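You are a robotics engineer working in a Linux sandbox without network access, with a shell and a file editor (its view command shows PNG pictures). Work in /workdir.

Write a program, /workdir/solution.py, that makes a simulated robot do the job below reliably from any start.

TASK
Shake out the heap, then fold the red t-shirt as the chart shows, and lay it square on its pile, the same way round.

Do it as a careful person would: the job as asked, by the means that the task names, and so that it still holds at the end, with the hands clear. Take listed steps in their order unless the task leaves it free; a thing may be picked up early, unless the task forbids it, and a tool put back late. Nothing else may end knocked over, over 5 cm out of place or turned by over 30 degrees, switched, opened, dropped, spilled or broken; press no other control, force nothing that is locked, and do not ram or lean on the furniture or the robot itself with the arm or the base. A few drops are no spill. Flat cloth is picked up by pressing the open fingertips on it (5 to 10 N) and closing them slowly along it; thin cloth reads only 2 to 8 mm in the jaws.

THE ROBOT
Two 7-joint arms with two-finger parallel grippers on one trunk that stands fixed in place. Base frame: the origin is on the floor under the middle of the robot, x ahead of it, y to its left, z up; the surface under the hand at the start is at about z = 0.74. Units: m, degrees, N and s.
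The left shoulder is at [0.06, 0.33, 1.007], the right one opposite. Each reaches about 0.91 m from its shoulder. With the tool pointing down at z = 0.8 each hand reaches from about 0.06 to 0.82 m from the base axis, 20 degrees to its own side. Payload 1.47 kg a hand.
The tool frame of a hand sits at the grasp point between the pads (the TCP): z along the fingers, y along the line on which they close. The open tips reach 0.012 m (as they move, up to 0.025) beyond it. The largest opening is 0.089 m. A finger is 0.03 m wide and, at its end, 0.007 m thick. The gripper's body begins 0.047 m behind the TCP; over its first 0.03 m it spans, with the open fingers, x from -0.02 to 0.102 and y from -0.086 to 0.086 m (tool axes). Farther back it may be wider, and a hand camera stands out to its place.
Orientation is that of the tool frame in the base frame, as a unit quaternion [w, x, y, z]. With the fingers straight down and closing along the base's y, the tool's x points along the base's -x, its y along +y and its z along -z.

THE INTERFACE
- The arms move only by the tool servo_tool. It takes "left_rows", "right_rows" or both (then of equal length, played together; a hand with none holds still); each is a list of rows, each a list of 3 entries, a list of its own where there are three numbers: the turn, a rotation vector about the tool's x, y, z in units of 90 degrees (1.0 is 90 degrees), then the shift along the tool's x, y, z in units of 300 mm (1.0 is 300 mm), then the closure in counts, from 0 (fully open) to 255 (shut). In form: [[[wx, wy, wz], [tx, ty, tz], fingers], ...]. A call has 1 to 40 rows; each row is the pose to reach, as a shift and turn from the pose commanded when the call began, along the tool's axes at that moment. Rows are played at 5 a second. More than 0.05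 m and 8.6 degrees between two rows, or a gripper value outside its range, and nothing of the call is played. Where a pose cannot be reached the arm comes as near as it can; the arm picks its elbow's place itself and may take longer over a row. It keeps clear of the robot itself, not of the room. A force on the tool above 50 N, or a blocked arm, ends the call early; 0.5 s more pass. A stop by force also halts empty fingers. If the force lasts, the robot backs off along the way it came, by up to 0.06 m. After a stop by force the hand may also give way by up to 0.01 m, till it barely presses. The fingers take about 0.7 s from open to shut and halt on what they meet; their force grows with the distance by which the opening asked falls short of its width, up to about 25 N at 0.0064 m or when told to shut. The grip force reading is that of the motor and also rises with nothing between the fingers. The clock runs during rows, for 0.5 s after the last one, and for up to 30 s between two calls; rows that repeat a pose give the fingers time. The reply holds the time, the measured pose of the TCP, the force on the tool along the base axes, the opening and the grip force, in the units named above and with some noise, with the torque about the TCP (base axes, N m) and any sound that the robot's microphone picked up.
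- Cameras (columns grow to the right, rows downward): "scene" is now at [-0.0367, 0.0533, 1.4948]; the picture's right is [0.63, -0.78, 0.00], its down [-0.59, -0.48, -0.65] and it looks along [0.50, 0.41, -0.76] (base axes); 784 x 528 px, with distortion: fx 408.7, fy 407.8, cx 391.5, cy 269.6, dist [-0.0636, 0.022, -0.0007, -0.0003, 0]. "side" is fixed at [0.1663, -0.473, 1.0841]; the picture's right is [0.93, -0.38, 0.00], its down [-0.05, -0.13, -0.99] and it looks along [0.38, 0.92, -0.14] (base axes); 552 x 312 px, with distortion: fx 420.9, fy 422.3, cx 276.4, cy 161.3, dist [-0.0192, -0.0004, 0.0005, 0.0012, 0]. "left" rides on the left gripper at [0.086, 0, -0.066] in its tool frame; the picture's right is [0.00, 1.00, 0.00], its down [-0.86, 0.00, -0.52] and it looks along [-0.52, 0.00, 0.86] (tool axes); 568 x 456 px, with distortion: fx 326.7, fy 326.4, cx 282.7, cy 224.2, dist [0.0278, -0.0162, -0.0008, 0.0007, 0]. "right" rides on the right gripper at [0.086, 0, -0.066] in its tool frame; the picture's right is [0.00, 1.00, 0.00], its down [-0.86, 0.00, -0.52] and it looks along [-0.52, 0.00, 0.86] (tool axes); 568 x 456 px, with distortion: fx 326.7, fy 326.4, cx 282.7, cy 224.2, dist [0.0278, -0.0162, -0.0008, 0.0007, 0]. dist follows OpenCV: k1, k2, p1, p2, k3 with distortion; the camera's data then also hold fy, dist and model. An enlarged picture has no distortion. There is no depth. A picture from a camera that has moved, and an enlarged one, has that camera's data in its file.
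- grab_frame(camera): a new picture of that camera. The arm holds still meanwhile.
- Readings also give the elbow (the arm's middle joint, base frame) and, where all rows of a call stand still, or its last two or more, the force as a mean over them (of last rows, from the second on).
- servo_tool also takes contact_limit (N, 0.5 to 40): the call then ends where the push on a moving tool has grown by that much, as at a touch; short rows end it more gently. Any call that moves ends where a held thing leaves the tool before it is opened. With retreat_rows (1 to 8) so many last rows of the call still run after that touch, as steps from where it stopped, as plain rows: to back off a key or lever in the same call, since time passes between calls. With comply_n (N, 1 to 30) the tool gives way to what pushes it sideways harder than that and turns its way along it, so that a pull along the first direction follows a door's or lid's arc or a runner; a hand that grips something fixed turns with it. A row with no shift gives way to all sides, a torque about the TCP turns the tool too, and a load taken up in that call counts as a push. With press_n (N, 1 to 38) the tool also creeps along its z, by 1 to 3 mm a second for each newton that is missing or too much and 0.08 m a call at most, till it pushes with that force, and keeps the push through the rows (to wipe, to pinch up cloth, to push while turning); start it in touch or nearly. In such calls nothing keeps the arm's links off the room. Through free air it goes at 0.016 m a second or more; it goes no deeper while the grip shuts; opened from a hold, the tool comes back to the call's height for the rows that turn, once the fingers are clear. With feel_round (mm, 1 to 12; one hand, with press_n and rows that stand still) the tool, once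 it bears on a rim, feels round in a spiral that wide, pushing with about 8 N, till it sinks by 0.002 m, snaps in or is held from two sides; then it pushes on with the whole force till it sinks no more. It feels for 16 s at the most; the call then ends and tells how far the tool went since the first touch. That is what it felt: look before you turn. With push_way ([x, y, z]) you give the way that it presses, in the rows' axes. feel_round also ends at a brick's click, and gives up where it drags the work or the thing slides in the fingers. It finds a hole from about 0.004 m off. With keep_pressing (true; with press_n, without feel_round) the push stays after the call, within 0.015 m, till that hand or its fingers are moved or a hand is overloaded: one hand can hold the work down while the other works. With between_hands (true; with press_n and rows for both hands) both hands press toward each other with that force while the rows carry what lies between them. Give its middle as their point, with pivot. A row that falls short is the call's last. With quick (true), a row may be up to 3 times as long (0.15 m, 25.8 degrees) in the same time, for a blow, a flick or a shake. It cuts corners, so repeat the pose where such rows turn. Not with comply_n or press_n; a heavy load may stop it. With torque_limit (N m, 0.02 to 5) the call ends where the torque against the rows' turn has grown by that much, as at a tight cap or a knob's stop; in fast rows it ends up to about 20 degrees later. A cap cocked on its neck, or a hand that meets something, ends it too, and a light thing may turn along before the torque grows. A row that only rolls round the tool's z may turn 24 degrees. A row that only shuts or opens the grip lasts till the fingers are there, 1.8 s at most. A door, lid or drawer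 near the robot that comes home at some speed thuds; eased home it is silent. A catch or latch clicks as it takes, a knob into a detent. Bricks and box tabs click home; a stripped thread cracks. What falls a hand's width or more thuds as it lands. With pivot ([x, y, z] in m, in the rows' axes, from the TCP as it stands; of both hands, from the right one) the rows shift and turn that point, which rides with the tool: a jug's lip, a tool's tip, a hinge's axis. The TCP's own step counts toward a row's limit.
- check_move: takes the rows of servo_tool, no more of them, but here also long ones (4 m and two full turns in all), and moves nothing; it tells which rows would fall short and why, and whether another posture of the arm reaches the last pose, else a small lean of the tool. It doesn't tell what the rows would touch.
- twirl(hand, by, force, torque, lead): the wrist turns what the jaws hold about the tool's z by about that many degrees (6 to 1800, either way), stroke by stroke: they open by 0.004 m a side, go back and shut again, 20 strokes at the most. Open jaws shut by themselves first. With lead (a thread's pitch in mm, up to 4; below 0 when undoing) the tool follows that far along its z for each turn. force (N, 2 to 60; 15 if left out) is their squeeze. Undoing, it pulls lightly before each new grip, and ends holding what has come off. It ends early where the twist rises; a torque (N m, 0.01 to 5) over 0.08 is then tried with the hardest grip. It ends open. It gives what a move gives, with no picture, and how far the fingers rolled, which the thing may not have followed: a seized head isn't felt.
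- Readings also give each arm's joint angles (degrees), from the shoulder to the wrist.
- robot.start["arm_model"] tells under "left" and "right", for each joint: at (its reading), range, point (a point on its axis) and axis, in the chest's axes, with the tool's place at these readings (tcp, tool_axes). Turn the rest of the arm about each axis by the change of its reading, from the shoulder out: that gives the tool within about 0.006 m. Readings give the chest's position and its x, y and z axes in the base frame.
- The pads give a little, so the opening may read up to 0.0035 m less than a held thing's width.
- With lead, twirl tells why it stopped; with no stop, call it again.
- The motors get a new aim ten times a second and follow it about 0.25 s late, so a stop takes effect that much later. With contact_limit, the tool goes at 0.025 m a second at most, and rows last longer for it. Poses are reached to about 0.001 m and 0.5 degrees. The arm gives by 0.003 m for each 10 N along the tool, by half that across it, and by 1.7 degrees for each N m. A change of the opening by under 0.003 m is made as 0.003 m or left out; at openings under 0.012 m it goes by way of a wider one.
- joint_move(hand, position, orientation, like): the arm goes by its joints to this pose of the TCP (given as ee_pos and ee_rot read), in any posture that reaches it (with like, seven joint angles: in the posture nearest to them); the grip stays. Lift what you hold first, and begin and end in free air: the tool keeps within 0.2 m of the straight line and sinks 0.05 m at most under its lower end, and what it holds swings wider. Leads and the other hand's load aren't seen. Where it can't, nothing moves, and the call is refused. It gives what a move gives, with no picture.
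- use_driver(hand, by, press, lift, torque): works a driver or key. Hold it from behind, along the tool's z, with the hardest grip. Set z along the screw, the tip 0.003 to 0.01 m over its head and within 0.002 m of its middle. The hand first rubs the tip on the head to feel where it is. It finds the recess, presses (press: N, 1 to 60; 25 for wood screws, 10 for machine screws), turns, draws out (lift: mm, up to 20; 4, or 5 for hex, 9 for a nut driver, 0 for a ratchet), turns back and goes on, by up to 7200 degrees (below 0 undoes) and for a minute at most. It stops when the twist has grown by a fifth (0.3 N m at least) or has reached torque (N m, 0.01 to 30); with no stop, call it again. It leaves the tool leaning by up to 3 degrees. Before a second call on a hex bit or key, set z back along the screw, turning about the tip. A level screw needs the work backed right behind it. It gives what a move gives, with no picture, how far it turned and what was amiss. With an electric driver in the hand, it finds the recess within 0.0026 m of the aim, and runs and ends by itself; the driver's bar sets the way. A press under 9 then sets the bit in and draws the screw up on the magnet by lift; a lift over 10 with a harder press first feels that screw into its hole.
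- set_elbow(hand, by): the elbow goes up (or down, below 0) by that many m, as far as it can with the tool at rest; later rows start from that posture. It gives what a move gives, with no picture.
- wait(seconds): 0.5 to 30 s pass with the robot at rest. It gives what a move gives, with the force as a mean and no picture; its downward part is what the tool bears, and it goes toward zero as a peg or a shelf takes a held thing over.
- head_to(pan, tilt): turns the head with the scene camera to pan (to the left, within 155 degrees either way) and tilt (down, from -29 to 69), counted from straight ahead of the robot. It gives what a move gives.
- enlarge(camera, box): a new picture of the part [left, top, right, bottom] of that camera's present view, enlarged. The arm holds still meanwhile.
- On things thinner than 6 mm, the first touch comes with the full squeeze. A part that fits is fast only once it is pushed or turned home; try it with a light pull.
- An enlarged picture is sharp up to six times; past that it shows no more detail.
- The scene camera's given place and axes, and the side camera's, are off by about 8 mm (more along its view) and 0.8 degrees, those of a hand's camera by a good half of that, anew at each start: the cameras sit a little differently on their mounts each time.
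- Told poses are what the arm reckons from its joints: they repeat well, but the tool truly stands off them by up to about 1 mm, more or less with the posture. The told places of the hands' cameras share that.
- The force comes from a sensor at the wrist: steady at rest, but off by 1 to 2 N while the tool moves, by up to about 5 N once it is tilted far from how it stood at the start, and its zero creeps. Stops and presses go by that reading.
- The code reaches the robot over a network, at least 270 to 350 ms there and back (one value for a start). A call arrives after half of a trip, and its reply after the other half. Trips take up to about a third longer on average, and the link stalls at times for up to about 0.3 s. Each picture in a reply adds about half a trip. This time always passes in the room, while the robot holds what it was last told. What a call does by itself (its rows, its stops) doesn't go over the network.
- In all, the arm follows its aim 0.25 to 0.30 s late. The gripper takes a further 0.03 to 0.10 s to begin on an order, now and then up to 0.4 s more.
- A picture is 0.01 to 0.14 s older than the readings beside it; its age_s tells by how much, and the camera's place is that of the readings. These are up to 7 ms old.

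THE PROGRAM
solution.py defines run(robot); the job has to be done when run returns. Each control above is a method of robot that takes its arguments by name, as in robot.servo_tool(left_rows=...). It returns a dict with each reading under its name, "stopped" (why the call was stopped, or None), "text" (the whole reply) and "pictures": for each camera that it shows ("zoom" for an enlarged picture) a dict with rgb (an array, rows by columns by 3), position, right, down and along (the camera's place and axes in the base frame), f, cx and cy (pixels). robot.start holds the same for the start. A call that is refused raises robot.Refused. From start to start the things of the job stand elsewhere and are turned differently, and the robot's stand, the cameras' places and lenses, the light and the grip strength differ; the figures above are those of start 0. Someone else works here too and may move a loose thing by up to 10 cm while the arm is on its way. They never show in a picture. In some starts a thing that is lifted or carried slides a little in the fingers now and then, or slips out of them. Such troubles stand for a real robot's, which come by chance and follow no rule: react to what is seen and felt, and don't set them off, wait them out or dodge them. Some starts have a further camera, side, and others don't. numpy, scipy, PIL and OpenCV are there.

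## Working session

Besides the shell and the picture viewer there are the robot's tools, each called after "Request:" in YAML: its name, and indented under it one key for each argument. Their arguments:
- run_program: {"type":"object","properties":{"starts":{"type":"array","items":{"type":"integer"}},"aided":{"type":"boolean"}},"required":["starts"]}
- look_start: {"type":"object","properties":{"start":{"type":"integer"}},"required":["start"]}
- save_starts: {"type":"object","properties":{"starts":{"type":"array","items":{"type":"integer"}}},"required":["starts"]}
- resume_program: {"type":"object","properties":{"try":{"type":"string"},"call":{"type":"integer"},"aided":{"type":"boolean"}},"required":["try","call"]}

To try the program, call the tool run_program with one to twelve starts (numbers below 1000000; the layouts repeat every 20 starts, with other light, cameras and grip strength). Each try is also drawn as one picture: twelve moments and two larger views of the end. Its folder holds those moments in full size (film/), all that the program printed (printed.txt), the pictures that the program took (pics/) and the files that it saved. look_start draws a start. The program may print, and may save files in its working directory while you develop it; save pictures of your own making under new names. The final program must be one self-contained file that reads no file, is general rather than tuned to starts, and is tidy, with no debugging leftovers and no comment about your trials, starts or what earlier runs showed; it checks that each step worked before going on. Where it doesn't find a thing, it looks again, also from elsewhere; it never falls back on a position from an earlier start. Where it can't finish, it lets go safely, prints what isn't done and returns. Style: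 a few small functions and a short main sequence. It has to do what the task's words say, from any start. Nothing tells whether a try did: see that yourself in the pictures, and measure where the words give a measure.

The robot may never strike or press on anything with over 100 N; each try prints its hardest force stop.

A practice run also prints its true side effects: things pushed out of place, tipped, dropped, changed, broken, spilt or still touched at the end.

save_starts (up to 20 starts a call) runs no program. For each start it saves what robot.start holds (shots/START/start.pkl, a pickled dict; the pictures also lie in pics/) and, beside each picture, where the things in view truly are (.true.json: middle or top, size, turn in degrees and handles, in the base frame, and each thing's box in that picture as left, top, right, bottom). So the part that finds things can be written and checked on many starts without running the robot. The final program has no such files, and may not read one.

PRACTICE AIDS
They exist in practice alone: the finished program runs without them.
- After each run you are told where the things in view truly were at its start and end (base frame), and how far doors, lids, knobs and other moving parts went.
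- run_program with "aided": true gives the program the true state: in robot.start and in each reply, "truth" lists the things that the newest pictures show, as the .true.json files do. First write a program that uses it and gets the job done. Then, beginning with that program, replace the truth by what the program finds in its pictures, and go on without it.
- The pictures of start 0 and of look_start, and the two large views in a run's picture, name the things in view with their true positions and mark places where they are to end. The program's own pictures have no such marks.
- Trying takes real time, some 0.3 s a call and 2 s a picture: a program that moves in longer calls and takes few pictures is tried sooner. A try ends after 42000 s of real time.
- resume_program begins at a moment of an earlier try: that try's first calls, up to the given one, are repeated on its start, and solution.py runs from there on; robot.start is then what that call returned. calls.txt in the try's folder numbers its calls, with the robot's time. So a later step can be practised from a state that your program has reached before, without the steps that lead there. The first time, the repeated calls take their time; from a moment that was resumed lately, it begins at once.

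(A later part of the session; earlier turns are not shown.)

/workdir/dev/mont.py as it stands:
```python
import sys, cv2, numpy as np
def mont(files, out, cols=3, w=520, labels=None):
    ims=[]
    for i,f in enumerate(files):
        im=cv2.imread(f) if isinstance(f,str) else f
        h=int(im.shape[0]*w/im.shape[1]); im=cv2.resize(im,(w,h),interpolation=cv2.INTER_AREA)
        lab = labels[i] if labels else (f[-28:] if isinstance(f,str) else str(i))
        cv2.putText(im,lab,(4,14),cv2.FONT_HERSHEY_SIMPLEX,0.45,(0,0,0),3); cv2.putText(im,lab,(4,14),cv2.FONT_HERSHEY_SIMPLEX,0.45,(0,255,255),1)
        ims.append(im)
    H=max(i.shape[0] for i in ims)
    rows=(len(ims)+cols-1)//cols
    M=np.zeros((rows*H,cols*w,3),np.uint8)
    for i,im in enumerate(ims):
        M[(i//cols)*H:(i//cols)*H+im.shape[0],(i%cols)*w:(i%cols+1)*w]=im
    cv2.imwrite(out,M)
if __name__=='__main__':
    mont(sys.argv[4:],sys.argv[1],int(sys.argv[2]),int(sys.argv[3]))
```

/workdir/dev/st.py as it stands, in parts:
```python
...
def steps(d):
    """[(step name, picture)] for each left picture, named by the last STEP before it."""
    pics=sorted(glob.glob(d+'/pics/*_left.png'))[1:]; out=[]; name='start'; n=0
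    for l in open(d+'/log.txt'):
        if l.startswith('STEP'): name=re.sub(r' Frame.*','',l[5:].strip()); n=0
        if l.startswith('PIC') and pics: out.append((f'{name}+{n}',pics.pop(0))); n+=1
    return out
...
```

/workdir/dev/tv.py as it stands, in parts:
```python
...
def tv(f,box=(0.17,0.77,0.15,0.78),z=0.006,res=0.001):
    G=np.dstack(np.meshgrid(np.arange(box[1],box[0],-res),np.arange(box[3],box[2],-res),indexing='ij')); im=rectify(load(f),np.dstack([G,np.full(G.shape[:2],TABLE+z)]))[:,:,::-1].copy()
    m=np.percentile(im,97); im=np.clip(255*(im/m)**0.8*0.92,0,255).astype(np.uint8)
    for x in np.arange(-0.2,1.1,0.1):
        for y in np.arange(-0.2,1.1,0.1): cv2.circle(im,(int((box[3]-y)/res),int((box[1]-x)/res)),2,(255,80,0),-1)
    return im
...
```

Request:
run_program:
  starts: [0,1,2,3,4,5,7,8,9,11,13,14]
  aided: true

```text
start 0: the program ran to its end; ended at 202 s after 100 calls; force stops 1, the hardest at 60 N; side effects: none; picture: runs/011_start0/film.png
truly, at the start (base frame, m): red t-shirt middle [0.443, 0.434, 0.772], its own corners (two of the hem, then the upper outer ends) [[0.364, 0.43, 0.741], [0.436, 0.439, 0.741], [0.492, 0.336, 0.741], [0.388, 0.511, 0.741]], the middle of its top edge [0.527, 0.412, 0.745], 20% lying open; folded red t-shirt middle [0.465, 0.06, 0.779], turned -86.0 degrees; folded red t-shirt middle [0.477, 0.066, 0.758], turned -89.0 degrees; shirt board middle [0.47, 0.065, 0.746], turned -87.0 degrees
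truly, at the end (base frame, m): red t-shirt middle [0.498, 0.452, 0.747], its own corners (two of the hem, then the upper outer ends) [[0.425, 0.442, 0.742], [0.542, 0.206, 0.75], [0.274, 0.371, 0.748], [0.649, 0.659, 0.746]], the middle of its top edge [0.41, 0.597, 0.742], 67% lying open; folded red t-shirt middle [0.466, 0.085, 0.779], turned -92.0 degrees
Not done: the shirt does not lie flat

start 1: the program ran to its end; ended at 229 s after 103 calls; force stops 0; side effects: none; picture: runs/011_start1/film.png
truly, at the start (base frame, m): red t-shirt middle [0.443, 0.434, 0.772], its own corners (two of the hem, then the upper outer ends) [[0.364, 0.43, 0.741], [0.436, 0.439, 0.741], [0.492, 0.336, 0.741], [0.388, 0.511, 0.741]], the middle of its top edge [0.527, 0.412, 0.745], 20% lying open; folded red t-shirt middle [0.392, 0.055, 0.779], turned -74.0 degrees; folded red t-shirt middle [0.402, 0.066, 0.758], turned -77.0 degrees; shirt board middle [0.396, 0.06, 0.746], turned -75.0 degrees
truly, at the end (base frame, m): red t-shirt middle [0.532, 0.394, 0.751], its own corners (two of the hem, then the upper outer ends) [[0.7, 0.463, 0.75], [0.59, 0.199, 0.752], [0.287, 0.398, 0.745], [0.643, 0.382, 0.748]], the middle of its top edge [0.522, 0.506, 0.759], 58% lying open; folded red t-shirt middle [0.392, 0.055, 0.779], turned -74.0 degrees; folded red t-shirt middle [0.402, 0.066, 0.758], turned -77.0 degrees; shirt board middle [0.396, 0.06, 0.746], turned -75.0 degrees
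Not done: the shirt is not where it was laid

start 2: the program ran to its end; ended at 280 s after 133 calls; force stops 0; side effects: none; picture: runs/011_start2/film.png
truly, at the start (base frame, m): red t-shirt middle [0.443, 0.434, 0.772], its own corners (two of the hem, then the upper outer ends) [[0.364, 0.43, 0.741], [0.436, 0.439, 0.741], [0.492, 0.336, 0.741], [0.388, 0.511, 0.741]], the middle of its top edge [0.527, 0.412, 0.745], 20% lying open; folded red t-shirt middle [0.457, 0.074, 0.779], turned -86.0 degrees; folded red t-shirt middle [0.469, 0.08, 0.758], turned -89.0 degrees; shirt board middle [0.462, 0.079, 0.746], turned -88.0 degrees
truly, at the end (base frame, m): red t-shirt middle [0.447, 0.081, 0.803], its own corners (two of the hem, then the upper outer ends) [[0.492, 0.139, 0.802], [0.51, -0.005, 0.804], [0.519, 0.101, 0.79], [0.524, 0.075, 0.801]], the middle of its top edge [0.579, 0.113, 0.781], 32% lying open; folded red t-shirt middle [0.457, 0.074, 0.779], turned -86.0 degrees; folded red t-shirt middle [0.469, 0.08, 0.758], turned -89.0 degrees

start 3: the program ran to its end; ended at 247 s after 119 calls; force stops 0; side effects: none; picture: runs/011_start3/film.png
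truly, at the start (base frame, m): red t-shirt middle [0.437, 0.416, 0.772], its own corners (two of the hem, then the upper outer ends) [[0.516, 0.421, 0.741], [0.444, 0.412, 0.741], [0.387, 0.514, 0.741], [0.492, 0.339, 0.741]], the middle of its top edge [0.353, 0.438, 0.745], 20% lying open; folded red t-shirt middle [0.352, 0.03, 0.779], turned -89.0 degrees; folded red t-shirt middle [0.362, 0.034, 0.758], turned -92.0 degrees; shirt board middle [0.358, 0.035, 0.746], turned -90.0 degrees
truly, at the end (base frame, m): red t-shirt middle [0.362, 0.423, 0.755], its own corners (two of the hem, then the upper outer ends) [[0.304, 0.522, 0.758], [0.257, 0.419, 0.751], [0.361, 0.431, 0.77], [0.37, 0.442, 0.752]], the middle of its top edge [0.252, 0.472, 0.742], 26% lying open; folded red t-shirt middle [0.352, 0.03, 0.779], turned -89.0 degrees; folded red t-shirt middle [0.362, 0.034, 0.758], turned -92.0 degrees; shirt board middle [0.358, 0.035, 0.746], turned -90.0 degrees
Not done: stopped in row 5 (left hand): the arm was blocked (arm near the other arm); the commanded pose is no

start 4: the program ran to its end; ended at 254 s after 120 calls; force stops 0; side effects: none; picture: runs/011_start4/film.png
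truly, at the start (base frame, m): red t-shirt middle [0.437, 0.416, 0.772], its own corners (two of the hem, then the upper outer ends) [[0.516, 0.42, 0.741], [0.444, 0.411, 0.741], [0.388, 0.514, 0.741], [0.492, 0.339, 0.741]], the middle of its top edge [0.353, 0.438, 0.745], 20% lying open; folded red t-shirt middle [0.466, 0.052, 0.779], turned -91.0 degrees; folded red t-shirt middle [0.476, 0.054, 0.758], turned -94.0 degrees; shirt board middle [0.471, 0.057, 0.746], turned -93.0 degrees
truly, at the end (base frame, m): red t-shirt middle [0.455, 0.067, 0.803], its own corners (two of the hem, then the upper outer ends) [[0.537, 0.123, 0.8], [0.562, -0.003, 0.804], [0.484, 0.054, 0.794], [0.497, 0.037, 0.81]], the middle of its top edge [0.567, 0.088, 0.791], 28% lying open; folded red t-shirt middle [0.466, 0.052, 0.779], turned -91.0 degrees; folded red t-shirt middle [0.476, 0.054, 0.758], turned -94.0 degrees; shirt board middle [0.471, 0.057, 0.746], turned -93.0 degrees

start 5: the program ran to its end; ended at 166 s after 77 calls; force stops 0; side effects: none; picture: runs/011_start5/film.png
truly, at the start (base frame, m): red t-shirt middle [0.443, 0.434, 0.772], its own corners (two of the hem, then the upper outer ends) [[0.364, 0.43, 0.741], [0.436, 0.439, 0.741], [0.492, 0.336, 0.741], [0.388, 0.511, 0.741]], the middle of its top edge [0.527, 0.412, 0.745], 20% lying open; folded red t-shirt middle [0.455, 0.039, 0.779], turned -94.0 degrees; folded red t-shirt middle [0.465, 0.039, 0.758], turned -97.0 degrees; shirt board middle [0.46, 0.044, 0.746], turned -95.0 degrees
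truly, at the end (base frame, m): red t-shirt middle [0.516, 0.451, 0.748], its own corners (two of the hem, then the upper outer ends) [[0.395, 0.489, 0.756], [0.562, 0.645, 0.763], [0.365, 0.595, 0.745], [0.522, 0.248, 0.748]], the middle of its top edge [0.42, 0.336, 0.742], 52% lying open; folded red t-shirt middle [0.455, 0.039, 0.779], turned -94.0 degrees; folded red t-shirt middle [0.465, 0.039, 0.758], turned -97.0 degrees; shirt board middle [0.46, 0.044, 0.746], turned -95.0 degrees
Not done: the shirt does not lie flat

start 7: the program ran to its end; ended at 222 s after 97 calls; force stops 0; side effects: none; picture: runs/011_start7/film.png
truly, at the start (base frame, m): red t-shirt middle [0.443, 0.434, 0.772], its own corners (two of the hem, then the upper outer ends) [[0.364, 0.43, 0.741], [0.436, 0.439, 0.741], [0.492, 0.336, 0.741], [0.388, 0.511, 0.741]], the middle of its top edge [0.527, 0.412, 0.745], 20% lying open; folded red t-shirt middle [0.456, 0.071, 0.779], turned -63.0 degrees; folded red t-shirt middle [0.463, 0.076, 0.758], turned -66.0 degrees; shirt board middle [0.458, 0.078, 0.746], turned -65.0 degrees
truly, at the end (base frame, m): red t-shirt middle [0.41, 0.293, 0.772], its own corners (two of the hem, then the upper outer ends) [[0.498, 0.25, 0.742], [0.39, 0.355, 0.742], [0.318, 0.314, 0.741], [0.414, 0.238, 0.78]], the middle of its top edge [0.378, 0.219, 0.755], 19% lying open; folded red t-shirt middle [0.456, 0.071, 0.779], turned -63.0 degrees; folded red t-shirt middle [0.463, 0.076, 0.758], turned -66.0 degrees
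Not done: stopped in row 14 (left hand): the held thing left the tool; the commanded pose is now the measured

start 8: the program ran to its end; ended at 226 s after 115 calls; force stops 0; side effects: none; picture: runs/011_start8/film.png
truly, at the start (base frame, m): red t-shirt middle [0.437, 0.416, 0.772], its own corners (two of the hem, then the upper outer ends) [[0.516, 0.42, 0.741], [0.444, 0.411, 0.741], [0.388, 0.514, 0.741], [0.492, 0.339, 0.741]], the middle of its top edge [0.353, 0.438, 0.745], 20% lying open; folded red t-shirt middle [0.482, 0.077, 0.779], turned -101.0 degrees; folded red t-shirt middle [0.491, 0.075, 0.758], turned -104.0 degrees; shirt board middle [0.488, 0.081, 0.746], turned -102.0 degrees
truly, at the end (base frame, m): red t-shirt middle [0.472, 0.079, 0.804], its own corners (two of the hem, then the upper outer ends) [[0.572, 0.126, 0.802], [0.54, 0.002, 0.805], [0.514, 0.036, 0.801], [0.497, 0.067, 0.812]], the middle of its top edge [0.581, 0.065, 0.791], 27% lying open; folded red t-shirt middle [0.481, 0.077, 0.779], turned -101.0 degrees; folded red t-shirt middle [0.491, 0.075, 0.758], turned -104.0 degrees

start 9: the program ran to its end; ended at 357 s after 160 calls; force stops 0; side effects: none; picture: runs/011_start9/film.png
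truly, at the start (base frame, m): red t-shirt middle [0.443, 0.434, 0.772], its own corners (two of the hem, then the upper outer ends) [[0.364, 0.43, 0.741], [0.436, 0.439, 0.741], [0.492, 0.336, 0.741], [0.388, 0.511, 0.741]], the middle of its top edge [0.527, 0.412, 0.745], 20% lying open; folded red t-shirt middle [0.391, 0.067, 0.779], turned -83.0 degrees; folded red t-shirt middle [0.402, 0.077, 0.758], turned -85.0 degrees; shirt board middle [0.395, 0.072, 0.746], turned -84.0 degrees
truly, at the end (base frame, m): red t-shirt middle [0.384, 0.076, 0.798], its own corners (two of the hem, then the upper outer ends) [[0.431, 0.169, 0.788], [0.442, 0.008, 0.803], [0.446, 0.071, 0.801], [0.421, 0.176, 0.759]], the middle of its top edge [0.519, 0.079, 0.776], 36% lying open; folded red t-shirt middle [0.39, 0.067, 0.779], turned -83.0 degrees; folded red t-shirt middle [0.402, 0.077, 0.758], turned -85.0 degrees; shirt board middle [0.395, 0.072, 0.746], turned -84.0 degrees

start 11: the program ran to its end; ended at 167 s after 75 calls; force stops 0; side effects: none; picture: runs/011_start11/film.png
truly, at the start (base frame, m): red t-shirt middle [0.443, 0.434, 0.772], its own corners (two of the hem, then the upper outer ends) [[0.364, 0.43, 0.741], [0.436, 0.439, 0.741], [0.492, 0.336, 0.741], [0.388, 0.511, 0.741]], the middle of its top edge [0.527, 0.412, 0.745], 20% lying open; folded red t-shirt middle [0.381, 0.058, 0.779], turned -99.0 degrees; folded red t-shirt middle [0.39, 0.055, 0.758], turned -102.0 degrees; shirt board middle [0.386, 0.062, 0.746], turned -101.0 degrees
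truly, at the end (base frame, m): red t-shirt middle [0.513, 0.509, 0.752], its own corners (two of the hem, then the upper outer ends) [[0.444, 0.526, 0.777], [0.447, 0.557, 0.763], [0.354, 0.573, 0.763], [0.556, 0.282, 0.757]], the middle of its top edge [0.396, 0.474, 0.742], 43% lying open; folded red t-shirt middle [0.381, 0.058, 0.779], turned -99.0 degrees; folded red t-shirt middle [0.39, 0.055, 0.758], turned -102.0 degrees; shirt board middle [0.386, 0.062, 0.746], turned -101.0 degrees
Not done: the shirt does not lie flat

start 13: the program ran to its end; ended at 285 s after 134 calls; force stops 0; side effects: none; picture: runs/011_start13/film.png
truly, at the start (base frame, m): red t-shirt middle [0.437, 0.416, 0.772], its own corners (two of the hem, then the upper outer ends) [[0.516, 0.421, 0.741], [0.444, 0.412, 0.741], [0.387, 0.514, 0.741], [0.492, 0.339, 0.741]], the middle of its top edge [0.353, 0.438, 0.745], 20% lying open; folded red t-shirt middle [0.464, 0.084, 0.779], turned -80.0 degrees; folded red t-shirt middle [0.475, 0.096, 0.758], turned -83.0 degrees; shirt board middle [0.468, 0.089, 0.746], turned -82.0 degrees
truly, at the end (base frame, m): red t-shirt middle [0.451, 0.087, 0.806], its own corners (two of the hem, then the upper outer ends) [[0.5, 0.154, 0.792], [0.527, 0.042, 0.793], [0.515, 0.058, 0.804], [0.525, 0.081, 0.808]], the middle of its top edge [0.573, 0.122, 0.786], 27% lying open; folded red t-shirt middle [0.458, 0.07, 0.779], turned -86.0 degrees; folded red t-shirt middle [0.474, 0.091, 0.758], turned -84.0 degrees

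start 14: the program ran to its end; ended at 146 s after 66 calls; force stops 0; side effects: none; picture: runs/011_start14/film.png
truly, at the start (base frame, m): red t-shirt middle [0.443, 0.434, 0.772], its own corners (two of the hem, then the upper outer ends) [[0.364, 0.43, 0.741], [0.436, 0.439, 0.741], [0.492, 0.336, 0.741], [0.388, 0.511, 0.741]], the middle of its top edge [0.527, 0.412, 0.745], 20% lying open; folded red t-shirt middle [0.419, 0.039, 0.779], turned -87.0 degrees; folded red t-shirt middle [0.43, 0.044, 0.758], turned -90.0 degrees; shirt board middle [0.424, 0.044, 0.746], turned -88.0 degrees
truly, at the end (base frame, m): red t-shirt middle [0.434, 0.535, 0.772], its own corners (two of the hem, then the upper outer ends) [[0.505, 0.5, 0.754], [0.425, 0.495, 0.804], [0.372, 0.527, 0.771], [0.471, 0.513, 0.741]], the middle of its top edge [0.368, 0.51, 0.743], 16% lying open; folded red t-shirt middle [0.419, 0.039, 0.779], turned -87.0 degrees; folded red t-shirt middle [0.43, 0.044, 0.758], turned -90.0 degrees; shirt board middle [0.424, 0.044, 0.746], turned -88.0 degrees
Not done: the shirt does not lie flat
```

```bash
cd /workdir; for s in 0 1 2 5 7 9 11 14; do echo "=== $s"; grep -E "^STEP|SETBACK|MISSED|STOP|ASTRAY|pull|^place|Setback" runs/011_start$s/log.txt | cut -c1-200 | sed 's/place Frame.*lack/lack/' | awk '/pull/{printf "%s/%s ",$2,$3; next}{print}'; done
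```

```text
=== 0
STEP ends
0.246/0.2 0.316/0.6 0.37/0.9 0.402/2.0 0.421/5.5 STEP cross
0.275/0.5 STEP ends
0.386/-0.1 0.411/0.1 0.427/0.4 0.441/0.8 0.45/1.7 STEP ends
0.417/1.2 0.431/1.7 0.445/2.8 STEP ends
0.424/0.2 0.438/1.8 0.45/2.1 STEP ends
0.421/1.0 0.435/1.6 0.449/2.9 STEP ends
    STOP stopped in row 2 (right hand): the force on the tool passed its limit at 60 N (the readings are from after the stop); the commanded pose is now the measured one
SETBACK stopped in row 2 (right hand): the force on the tool passed its limit at 60 N (the readings are from after the stop); the commanded pose is now the measured one
SETBACK Traceback (most recent call last):
    raise Setback('the shirt does not lie flat')
<run_path>.Setback: the shirt does not lie flat
=== 1
STEP ends
0.246/0.5 0.316/0.3 0.369/0.8 0.402/1.4 0.421/3.5 STEP cross
0.285/1.5 STEP lay0
0.277/0.4 0.285/1.0 lack body 0.123 sleeves 0.154 cover 0.656
STEP lay1
0.264/2.3 0.278/4.3 STEP cross
0.268/1.6 0.282/4.0 STEP lay2
0.262/0.5 0.276/2.2 0.285/3.9 lack body 0.125 sleeves 0.142 cover 0.631
STEP side 1 Frame(origin=array([0.257, 0.5  ]), angle=np.float64(-23.20404933467801))
SETBACK Traceback (most recent call last):
    raise Setback('the shirt is not where it was laid')
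<run_path>.Setback: the shirt is not where it was laid
=== 2
STEP ends
0.249/0.1 0.319/0.1 0.372/-0.1 0.403/0.0 0.422/1.5 0.436/3.7 STEP cross
STEP lay0
0.275/0.6 lack body 0.109 sleeves 0.134 cover 0.678
STEP lay1
0.263/0.9 0.275/1.7 STEP cross
0.275/1.1 STEP lay2
0.265/1.1 0.275/1.1 lack body 0.012 sleeves 0.034 cover 0.969
STEP side 1 Frame(origin=array([0.242, 0.492]), angle=np.float64(-18.18616290342394))
STEP side -1 Frame(origin=array([0.24 , 0.491]), angle=np.float64(-18.177375514192487))
STEP hem fold
STEP turn
STEP end
=== 5
STEP ends
0.247/-0.0 0.317/-0.4 0.37/0.5 0.402/0.9 0.421/1.7 0.435/3.6 STEP cross
STEP lay0
SETBACK the cloth is not in the fingers
STEP ends
0.219/-0.6 0.289/0.3 0.353/0.2 0.392/1.6 0.415/3.7 STEP cross
    ASTRAY time: 143.3 / left_ee_pos: [0.6216, 0.6236, 0.9003] / left_ee_rot: [0.07, 0.997, 0.041, 0.005] / left_ft_force: [-0.1, -0.2, -0.3] / left_torque: [0.0, -0.01, 0.01] / left_opening: 0.0295 /
SETBACK a move fell short
STEP cross
    ASTRAY time: 151.5 / left_ee_pos: [0.6218, 0.6217, 0.9001] / left_ee_rot: [0.072, 0.996, 0.045, 0.004] / left_ft_force: [-0.1, -0.2, -0.3] / left_torque: [0.0, -0.01, 0.0] / left_opening: 0.03 / l
SETBACK a move fell short
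STEP cross
    ASTRAY time: 159.2 / left_ee_pos: [0.6215, 0.6219, 0.8997] / left_ee_rot: [0.071, 0.997, 0.043, 0.001] / left_ft_force: [-0.5, -0.2, -0.4] / left_torque: [0.03, -0.09, 0.02] / left_opening: 0.0295
SETBACK a move fell short
SETBACK Traceback (most recent call last):
    raise Setback('the shirt does not lie flat')
<run_path>.Setback: the shirt does not lie flat
=== 7
STEP ends
0.246/0.2 0.316/-0.6 0.369/0.5 0.402/0.8 0.421/1.4 0.435/2.1 0.449/5.5 STEP cross
0.275/-0.3 STEP lay0
SETBACK the cloth is not in the fingers
STEP ends
0.22/-0.2 0.29/17.3 STEP cross
0.269/-0.5 0.275/-0.3 STEP lay0
SETBACK the cloth is not in the fingers
STEP ends
    ASTRAY time: 207.3 / left_ee_pos: [0.4368, 0.4728, 1.2322] / left_ee_rot: [0.112, 0.98, -0.162, -0.008] / left_ft_force: [0.1, 0.3, -0.4] / left_torque: [-0.05, 0.0, 0.0] / left_opening: 0.004 / l
SETBACK a move fell short
    STOP stopped in row 14 (left hand): the held thing left the tool; the commanded pose is now the measured one
SETBACK Traceback (most recent call last):
    raise Setback(self.state['stopped'] or 'a move fell short')
<run_path>.Setback: a move fell short
    raise Setback(self.state['stopped'] or 'a move fell short')
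<run_path>.Setback: stopped in row 14 (left hand): the held thing left the tool; the commanded pose is now the measured one
=== 9
STEP ends
0.245/-0.2 0.315/0.6 0.369/0.9 0.402/1.4 0.421/3.8 STEP cross
0.285/2.1 STEP lay0
MISSED ['right'] Pinch(gap=0.03, depth=0.02, thick=0.002, tilt=8)
0.27/0.1 0.284/2.0 0.285/2.6 lack body 0.075 sleeves 0.135 cover 0.658
STEP lay1
0.272/1.0 0.285/3.7 STEP cross
0.277/2.1 0.285/2.9 STEP lay2
0.273/2.6 lack body 0.034 sleeves 0.085 cover 0.869
STEP side 1 Frame(origin=array([0.251, 0.498]), angle=np.float64(-23.339002133604513))
STEP side -1 Frame(origin=array([0.253, 0.499]), angle=np.float64(-22.724263862259484))
STEP hem fold
STEP turn
STEP end
=== 11
STEP ends
0.252/0.1 0.322/-0.4 0.373/0.2 0.404/0.6 0.422/1.6 0.436/3.2 STEP cross
0.275/-0.1 STEP lay0
    STOP stopped in row 12 (right hand): the held thing left the tool; the commanded pose is now the measured one
SETBACK stopped in row 12 (right hand): the held thing left the tool; the commanded pose is now the measured one
STEP ends
0.234/0.7 0.304/4.9 STEP cross
    ASTRAY time: 142.8 / left_ee_pos: [0.5971, 0.5373, 0.9425] / left_ee_rot: [0.063, 0.985, -0.16, 0.014] / left_ft_force: [0.3, 0.1, 0.1] / left_torque: [-0.01, 0.05, -0.02] / left_opening: 0.0364 /
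SETBACK a move fell short
STEP cross
    ASTRAY time: 151.2 / left_ee_pos: [0.5952, 0.5364, 0.9412] / left_ee_rot: [0.063, 0.985, -0.163, 0.013] / left_ft_force: [0.0, -0.1, -0.2] / left_torque: [0.01, -0.01, -0.01] / left_opening: 0.036
SETBACK a move fell short
STEP cross
    ASTRAY time: 159.4 / left_ee_pos: [0.5952, 0.5371, 0.9409] / left_ee_rot: [0.059, 0.985, -0.16, 0.013] / left_ft_force: [0.0, 0.0, -0.3] / left_torque: [0.0, 0.01, -0.01] / left_opening: 0.0372 / 
SETBACK a move fell short
SETBACK Traceback (most recent call last):
    raise Setback('the shirt does not lie flat')
<run_path>.Setback: the shirt does not lie flat
=== 14
STEP ends
0.249/-1.3 0.319/-0.5 0.372/0.4 0.403/-0.0 0.422/0.4 0.436/0.5 0.45/0.5 0.45/0.9 STEP cross
STEP lay0
SETBACK the cloth is not in the fingers
STEP ends
    ASTRAY time: 115.1 / left_ee_pos: [0.3627, 0.5806, 0.9036] / left_ee_rot: [0.1, 0.883, 0.456, 0.053] / left_ft_force: [0.2, -0.5, -0.1] / left_torque: [0.08, 0.03, 0.01] / left_opening: 0.0356 / l
SETBACK a move fell short
STEP ends
    ASTRAY time: 123.3 / left_ee_pos: [0.3639, 0.5796, 0.873] / left_ee_rot: [0.099, 0.882, 0.457, 0.054] / left_ft_force: [0.2, -0.5, -0.1] / left_torque: [0.08, 0.03, 0.02] / left_opening: 0.0356 / 
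SETBACK a move fell short
STEP ends
    ASTRAY time: 130.8 / left_ee_pos: [0.3667, 0.5774, 0.9023] / left_ee_rot: [0.099, 0.867, 0.485, 0.056] / left_ft_force: [0.3, -0.6, 0.0] / left_torque: [0.09, 0.03, 0.01] / left_opening: 0.0348 / 
SETBACK a move fell short
STEP ends
    ASTRAY time: 139.2 / left_ee_pos: [0.364, 0.5768, 0.8733] / left_ee_rot: [0.1, 0.866, 0.487, 0.052] / left_ft_force: [0.1, -0.4, -0.1] / left_torque: [0.06, 0.01, 0.02] / left_opening: 0.0352 / le
SETBACK a move fell short
SETBACK Traceback (most recent call last):
    raise Setback('the shirt does not lie flat')
<run_path>.Setback: the shirt does not lie flat
```

```bash
cd /workdir; cat dev/ld.py; cat dev/tv.py; python3 - <<'E'
import sys; sys.path.insert(0,'dev')
from st import *
ims=[];labs=[]
for s in (0,1,2,5,7):
    S=steps(f'runs/011_start{s}')
    for n,p in S[4:11]:
        ims.append(tv(p,(0.12,0.8,0.1,0.85))); labs.append(f'{s} {n}')
    while len(ims)%7: ims.append(ims[-1]*0); labs.append('')
mont(ims,'dev/m1.png',7,270,labs)
E
```

```text
"""Loads the dev program's functions and real pictures."""
import sys, json, glob, os; sys.path.insert(0,'/workdir/dev')
from mont import mont
_d=os.getcwd(); os.chdir('/tmp')
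exec(''.join(open(f'/workdir/dev/p/{f}.py').read() for f in ('a_motion','b_sight','c_job','z_dev','v'))); os.chdir(_d)
def load(f):
    p=json.load(open(f[:-4]+'.json')); p={k:(np.array(v) if isinstance(v,list) else v) for k,v in p.items()}; p['rgb']=cv2.imread(f)[:,:,::-1].copy(); return p
def top(p,h=0.006,skew=(0,0)): return rectify(p,np.dstack([PLAN,np.full(PLAN.shape[:2],TABLE+h)]),skew)
def show(im): return np.ascontiguousarray(im[::-1,::-1,::-1])
"""Top views: tv.py cols width box pics..."""
import sys; sys.path.insert(0,'/workdir/dev')
from ld import *
def tv(f,box=(0.17,0.77,0.15,0.78),z=0.006,res=0.001):
    G=np.dstack(np.meshgrid(np.arange(box[1],box[0],-res),np.arange(box[3],box[2],-res),indexing='ij')); im=rectify(load(f),np.dstack([G,np.full(G.shape[:2],TABLE+z)]))[:,:,::-1].copy()
    m=np.percentile(im,97); im=np.clip(255*(im/m)**0.8*0.92,0,255).astype(np.uint8)
    for x in np.arange(-0.2,1.1,0.1):
        for y in np.arange(-0.2,1.1,0.1): cv2.circle(im,(int((box[3]-y)/res),int((box[1]-x)/res)),2,(255,80,0),-1)
    return im
if __name__=='__main__':
    fs=sys.argv[4:]; box=(0.17,0.77,0.15,0.78) if sys.argv[3]=='-' else eval(sys.argv[3])
    mont([tv(f,box[:4],*box[4:]) for f in fs],'/workdir/dev/m1.png',int(sys.argv[1]),int(sys.argv[2]),[f.replace('runs/','').replace('/pics','').replace('_left.png','').replace('start','s') for f in fs])
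```

View /workdir/dev/m1.png

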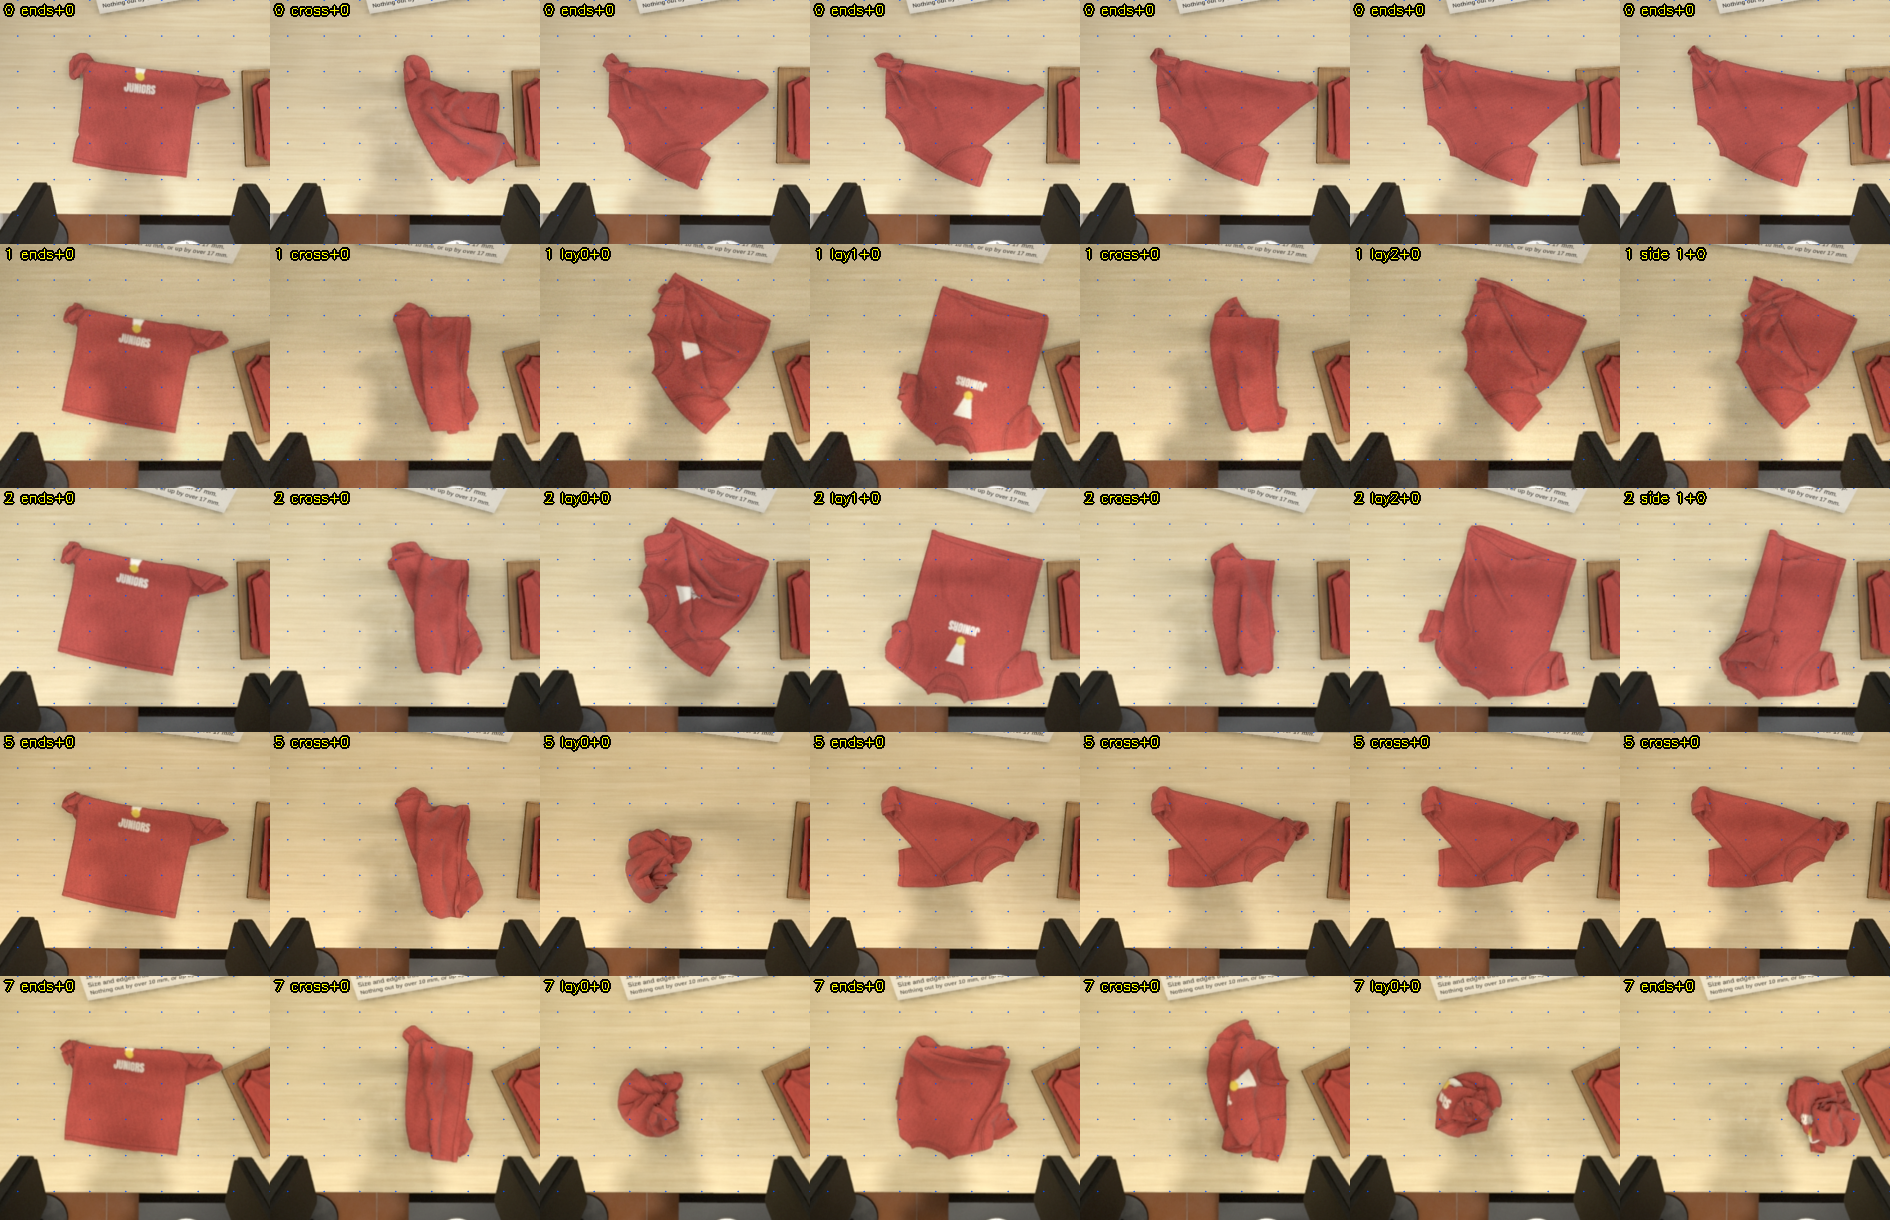

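```bash
cd /workdir; for s in 3 4 8 13; do echo "=== $s"; grep -E "^STEP|SETBACK|MISSED|STOP|ASTRAY|pull|^place|Setback" runs/011_start$s/log.txt | cut -c1-200 | sed 's/place Frame.*lack/lack/' | awk '/pull/{printf "%s/%s ",$2,$3; next}{print}'; done; python3 - <<'E'
import sys; sys.path.insert(0,'dev')
from st import *
ims=[];labs=[]
for s in (3,4,8,13,2,9):
    S=[x for x in steps(f'runs/011_start{s}')]
    k=[i for i,(n,_) in enumerate(S) if n.startswith('side 1')][0]
    for n,p in (S[5:6]+S[k-1:-1])[:7]:
        ims.append(tv(p,(0.17,0.77,0.15,0.78))); labs.append(f'{s} {n}')
    while len(ims)%7: ims.append(ims[-1]*0); labs.append('')
mont(ims,'dev/m1.png',7,270,labs)
E
```

```text
=== 3
STEP ends
0.245/-0.3 0.315/0.5 0.369/0.9 0.401/-0.1 0.421/0.9 0.435/1.3 0.449/1.9 0.45/2.1 STEP cross
0.275/0.0 STEP lay0
MISSED ['right'] Pinch(gap=0.03, depth=0.02, thick=0.002, tilt=8)
0.271/0.7 0.275/1.0 lack body 0.117 sleeves 0.156 cover 0.667
STEP lay1
0.268/0.8 0.275/1.8 lack body 0.003 sleeves 0.034 cover 0.971
STEP side 1 Frame(origin=array([0.233, 0.449]), angle=np.float64(-17.148283312007038))
STEP side -1 Frame(origin=array([0.235, 0.448]), angle=np.float64(-17.248655248781873))
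STEP hem fold
    STOP stopped in row 5 (left hand): the arm was blocked (arm near the other arm); the commanded pose is now the measured one
SETBACK Traceback (most recent call last):
    raise Setback(self.state['stopped'] or 'a move fell short')
<run_path>.Setback: stopped in row 5 (left hand): the arm was blocked (arm near the other arm); the commanded pose is now the measured one
=== 4
STEP ends
0.241/-0.1 0.311/0.2 0.367/0.4 0.4/2.9 STEP cross
0.275/1.1 STEP lay0
0.274/0.4 0.275/0.8 lack body 0.114 sleeves 0.162 cover 0.667
STEP lay1
0.265/1.0 0.275/3.7 lack body 0.016 sleeves 0.023 cover 0.973
STEP side 1 Frame(origin=array([0.244, 0.447]), angle=np.float64(-16.37301045018604))
STEP side -1 Frame(origin=array([0.243, 0.43 ]), angle=np.float64(-15.767810622687678))
STEP hem fold
STEP turn
STEP end
=== 8
STEP ends
0.242/0.1 0.312/0.1 0.367/0.6 0.4/3.3 STEP cross
0.281/2.3 0.285/2.5 STEP lay0
0.257/0.5 0.271/2.8 lack body 0.004 sleeves 0.032 cover 0.977
STEP side 1 Frame(origin=array([0.238, 0.431]), angle=np.float64(-11.686288342055665))
STEP side -1 Frame(origin=array([0.237, 0.422]), angle=np.float64(-11.910648911607183))
STEP hem fold
STEP turn
STEP end
=== 13
STEP ends
0.249/0.1 0.319/-0.3 0.371/0.9 0.403/1.1 0.422/0.6 0.436/1.0 0.45/1.0 0.45/2.0 STEP cross
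STEP lay0
MISSED ['right'] Pinch(gap=0.03, depth=0.02, thick=0.002, tilt=8)
0.26/-0.2 lack body 0.13 sleeves 0.166 cover 0.645
STEP lay1
0.248/-0.0 0.26/0.5 lack body 0.002 sleeves 0.047 cover 0.964
STEP side 1 Frame(origin=array([0.227, 0.481]), angle=np.float64(-14.719671460627179))
STEP side -1 Frame(origin=array([0.219, 0.456]), angle=np.float64(-12.021541846239339))
STEP hem fold
STEP turn
STEP end
```

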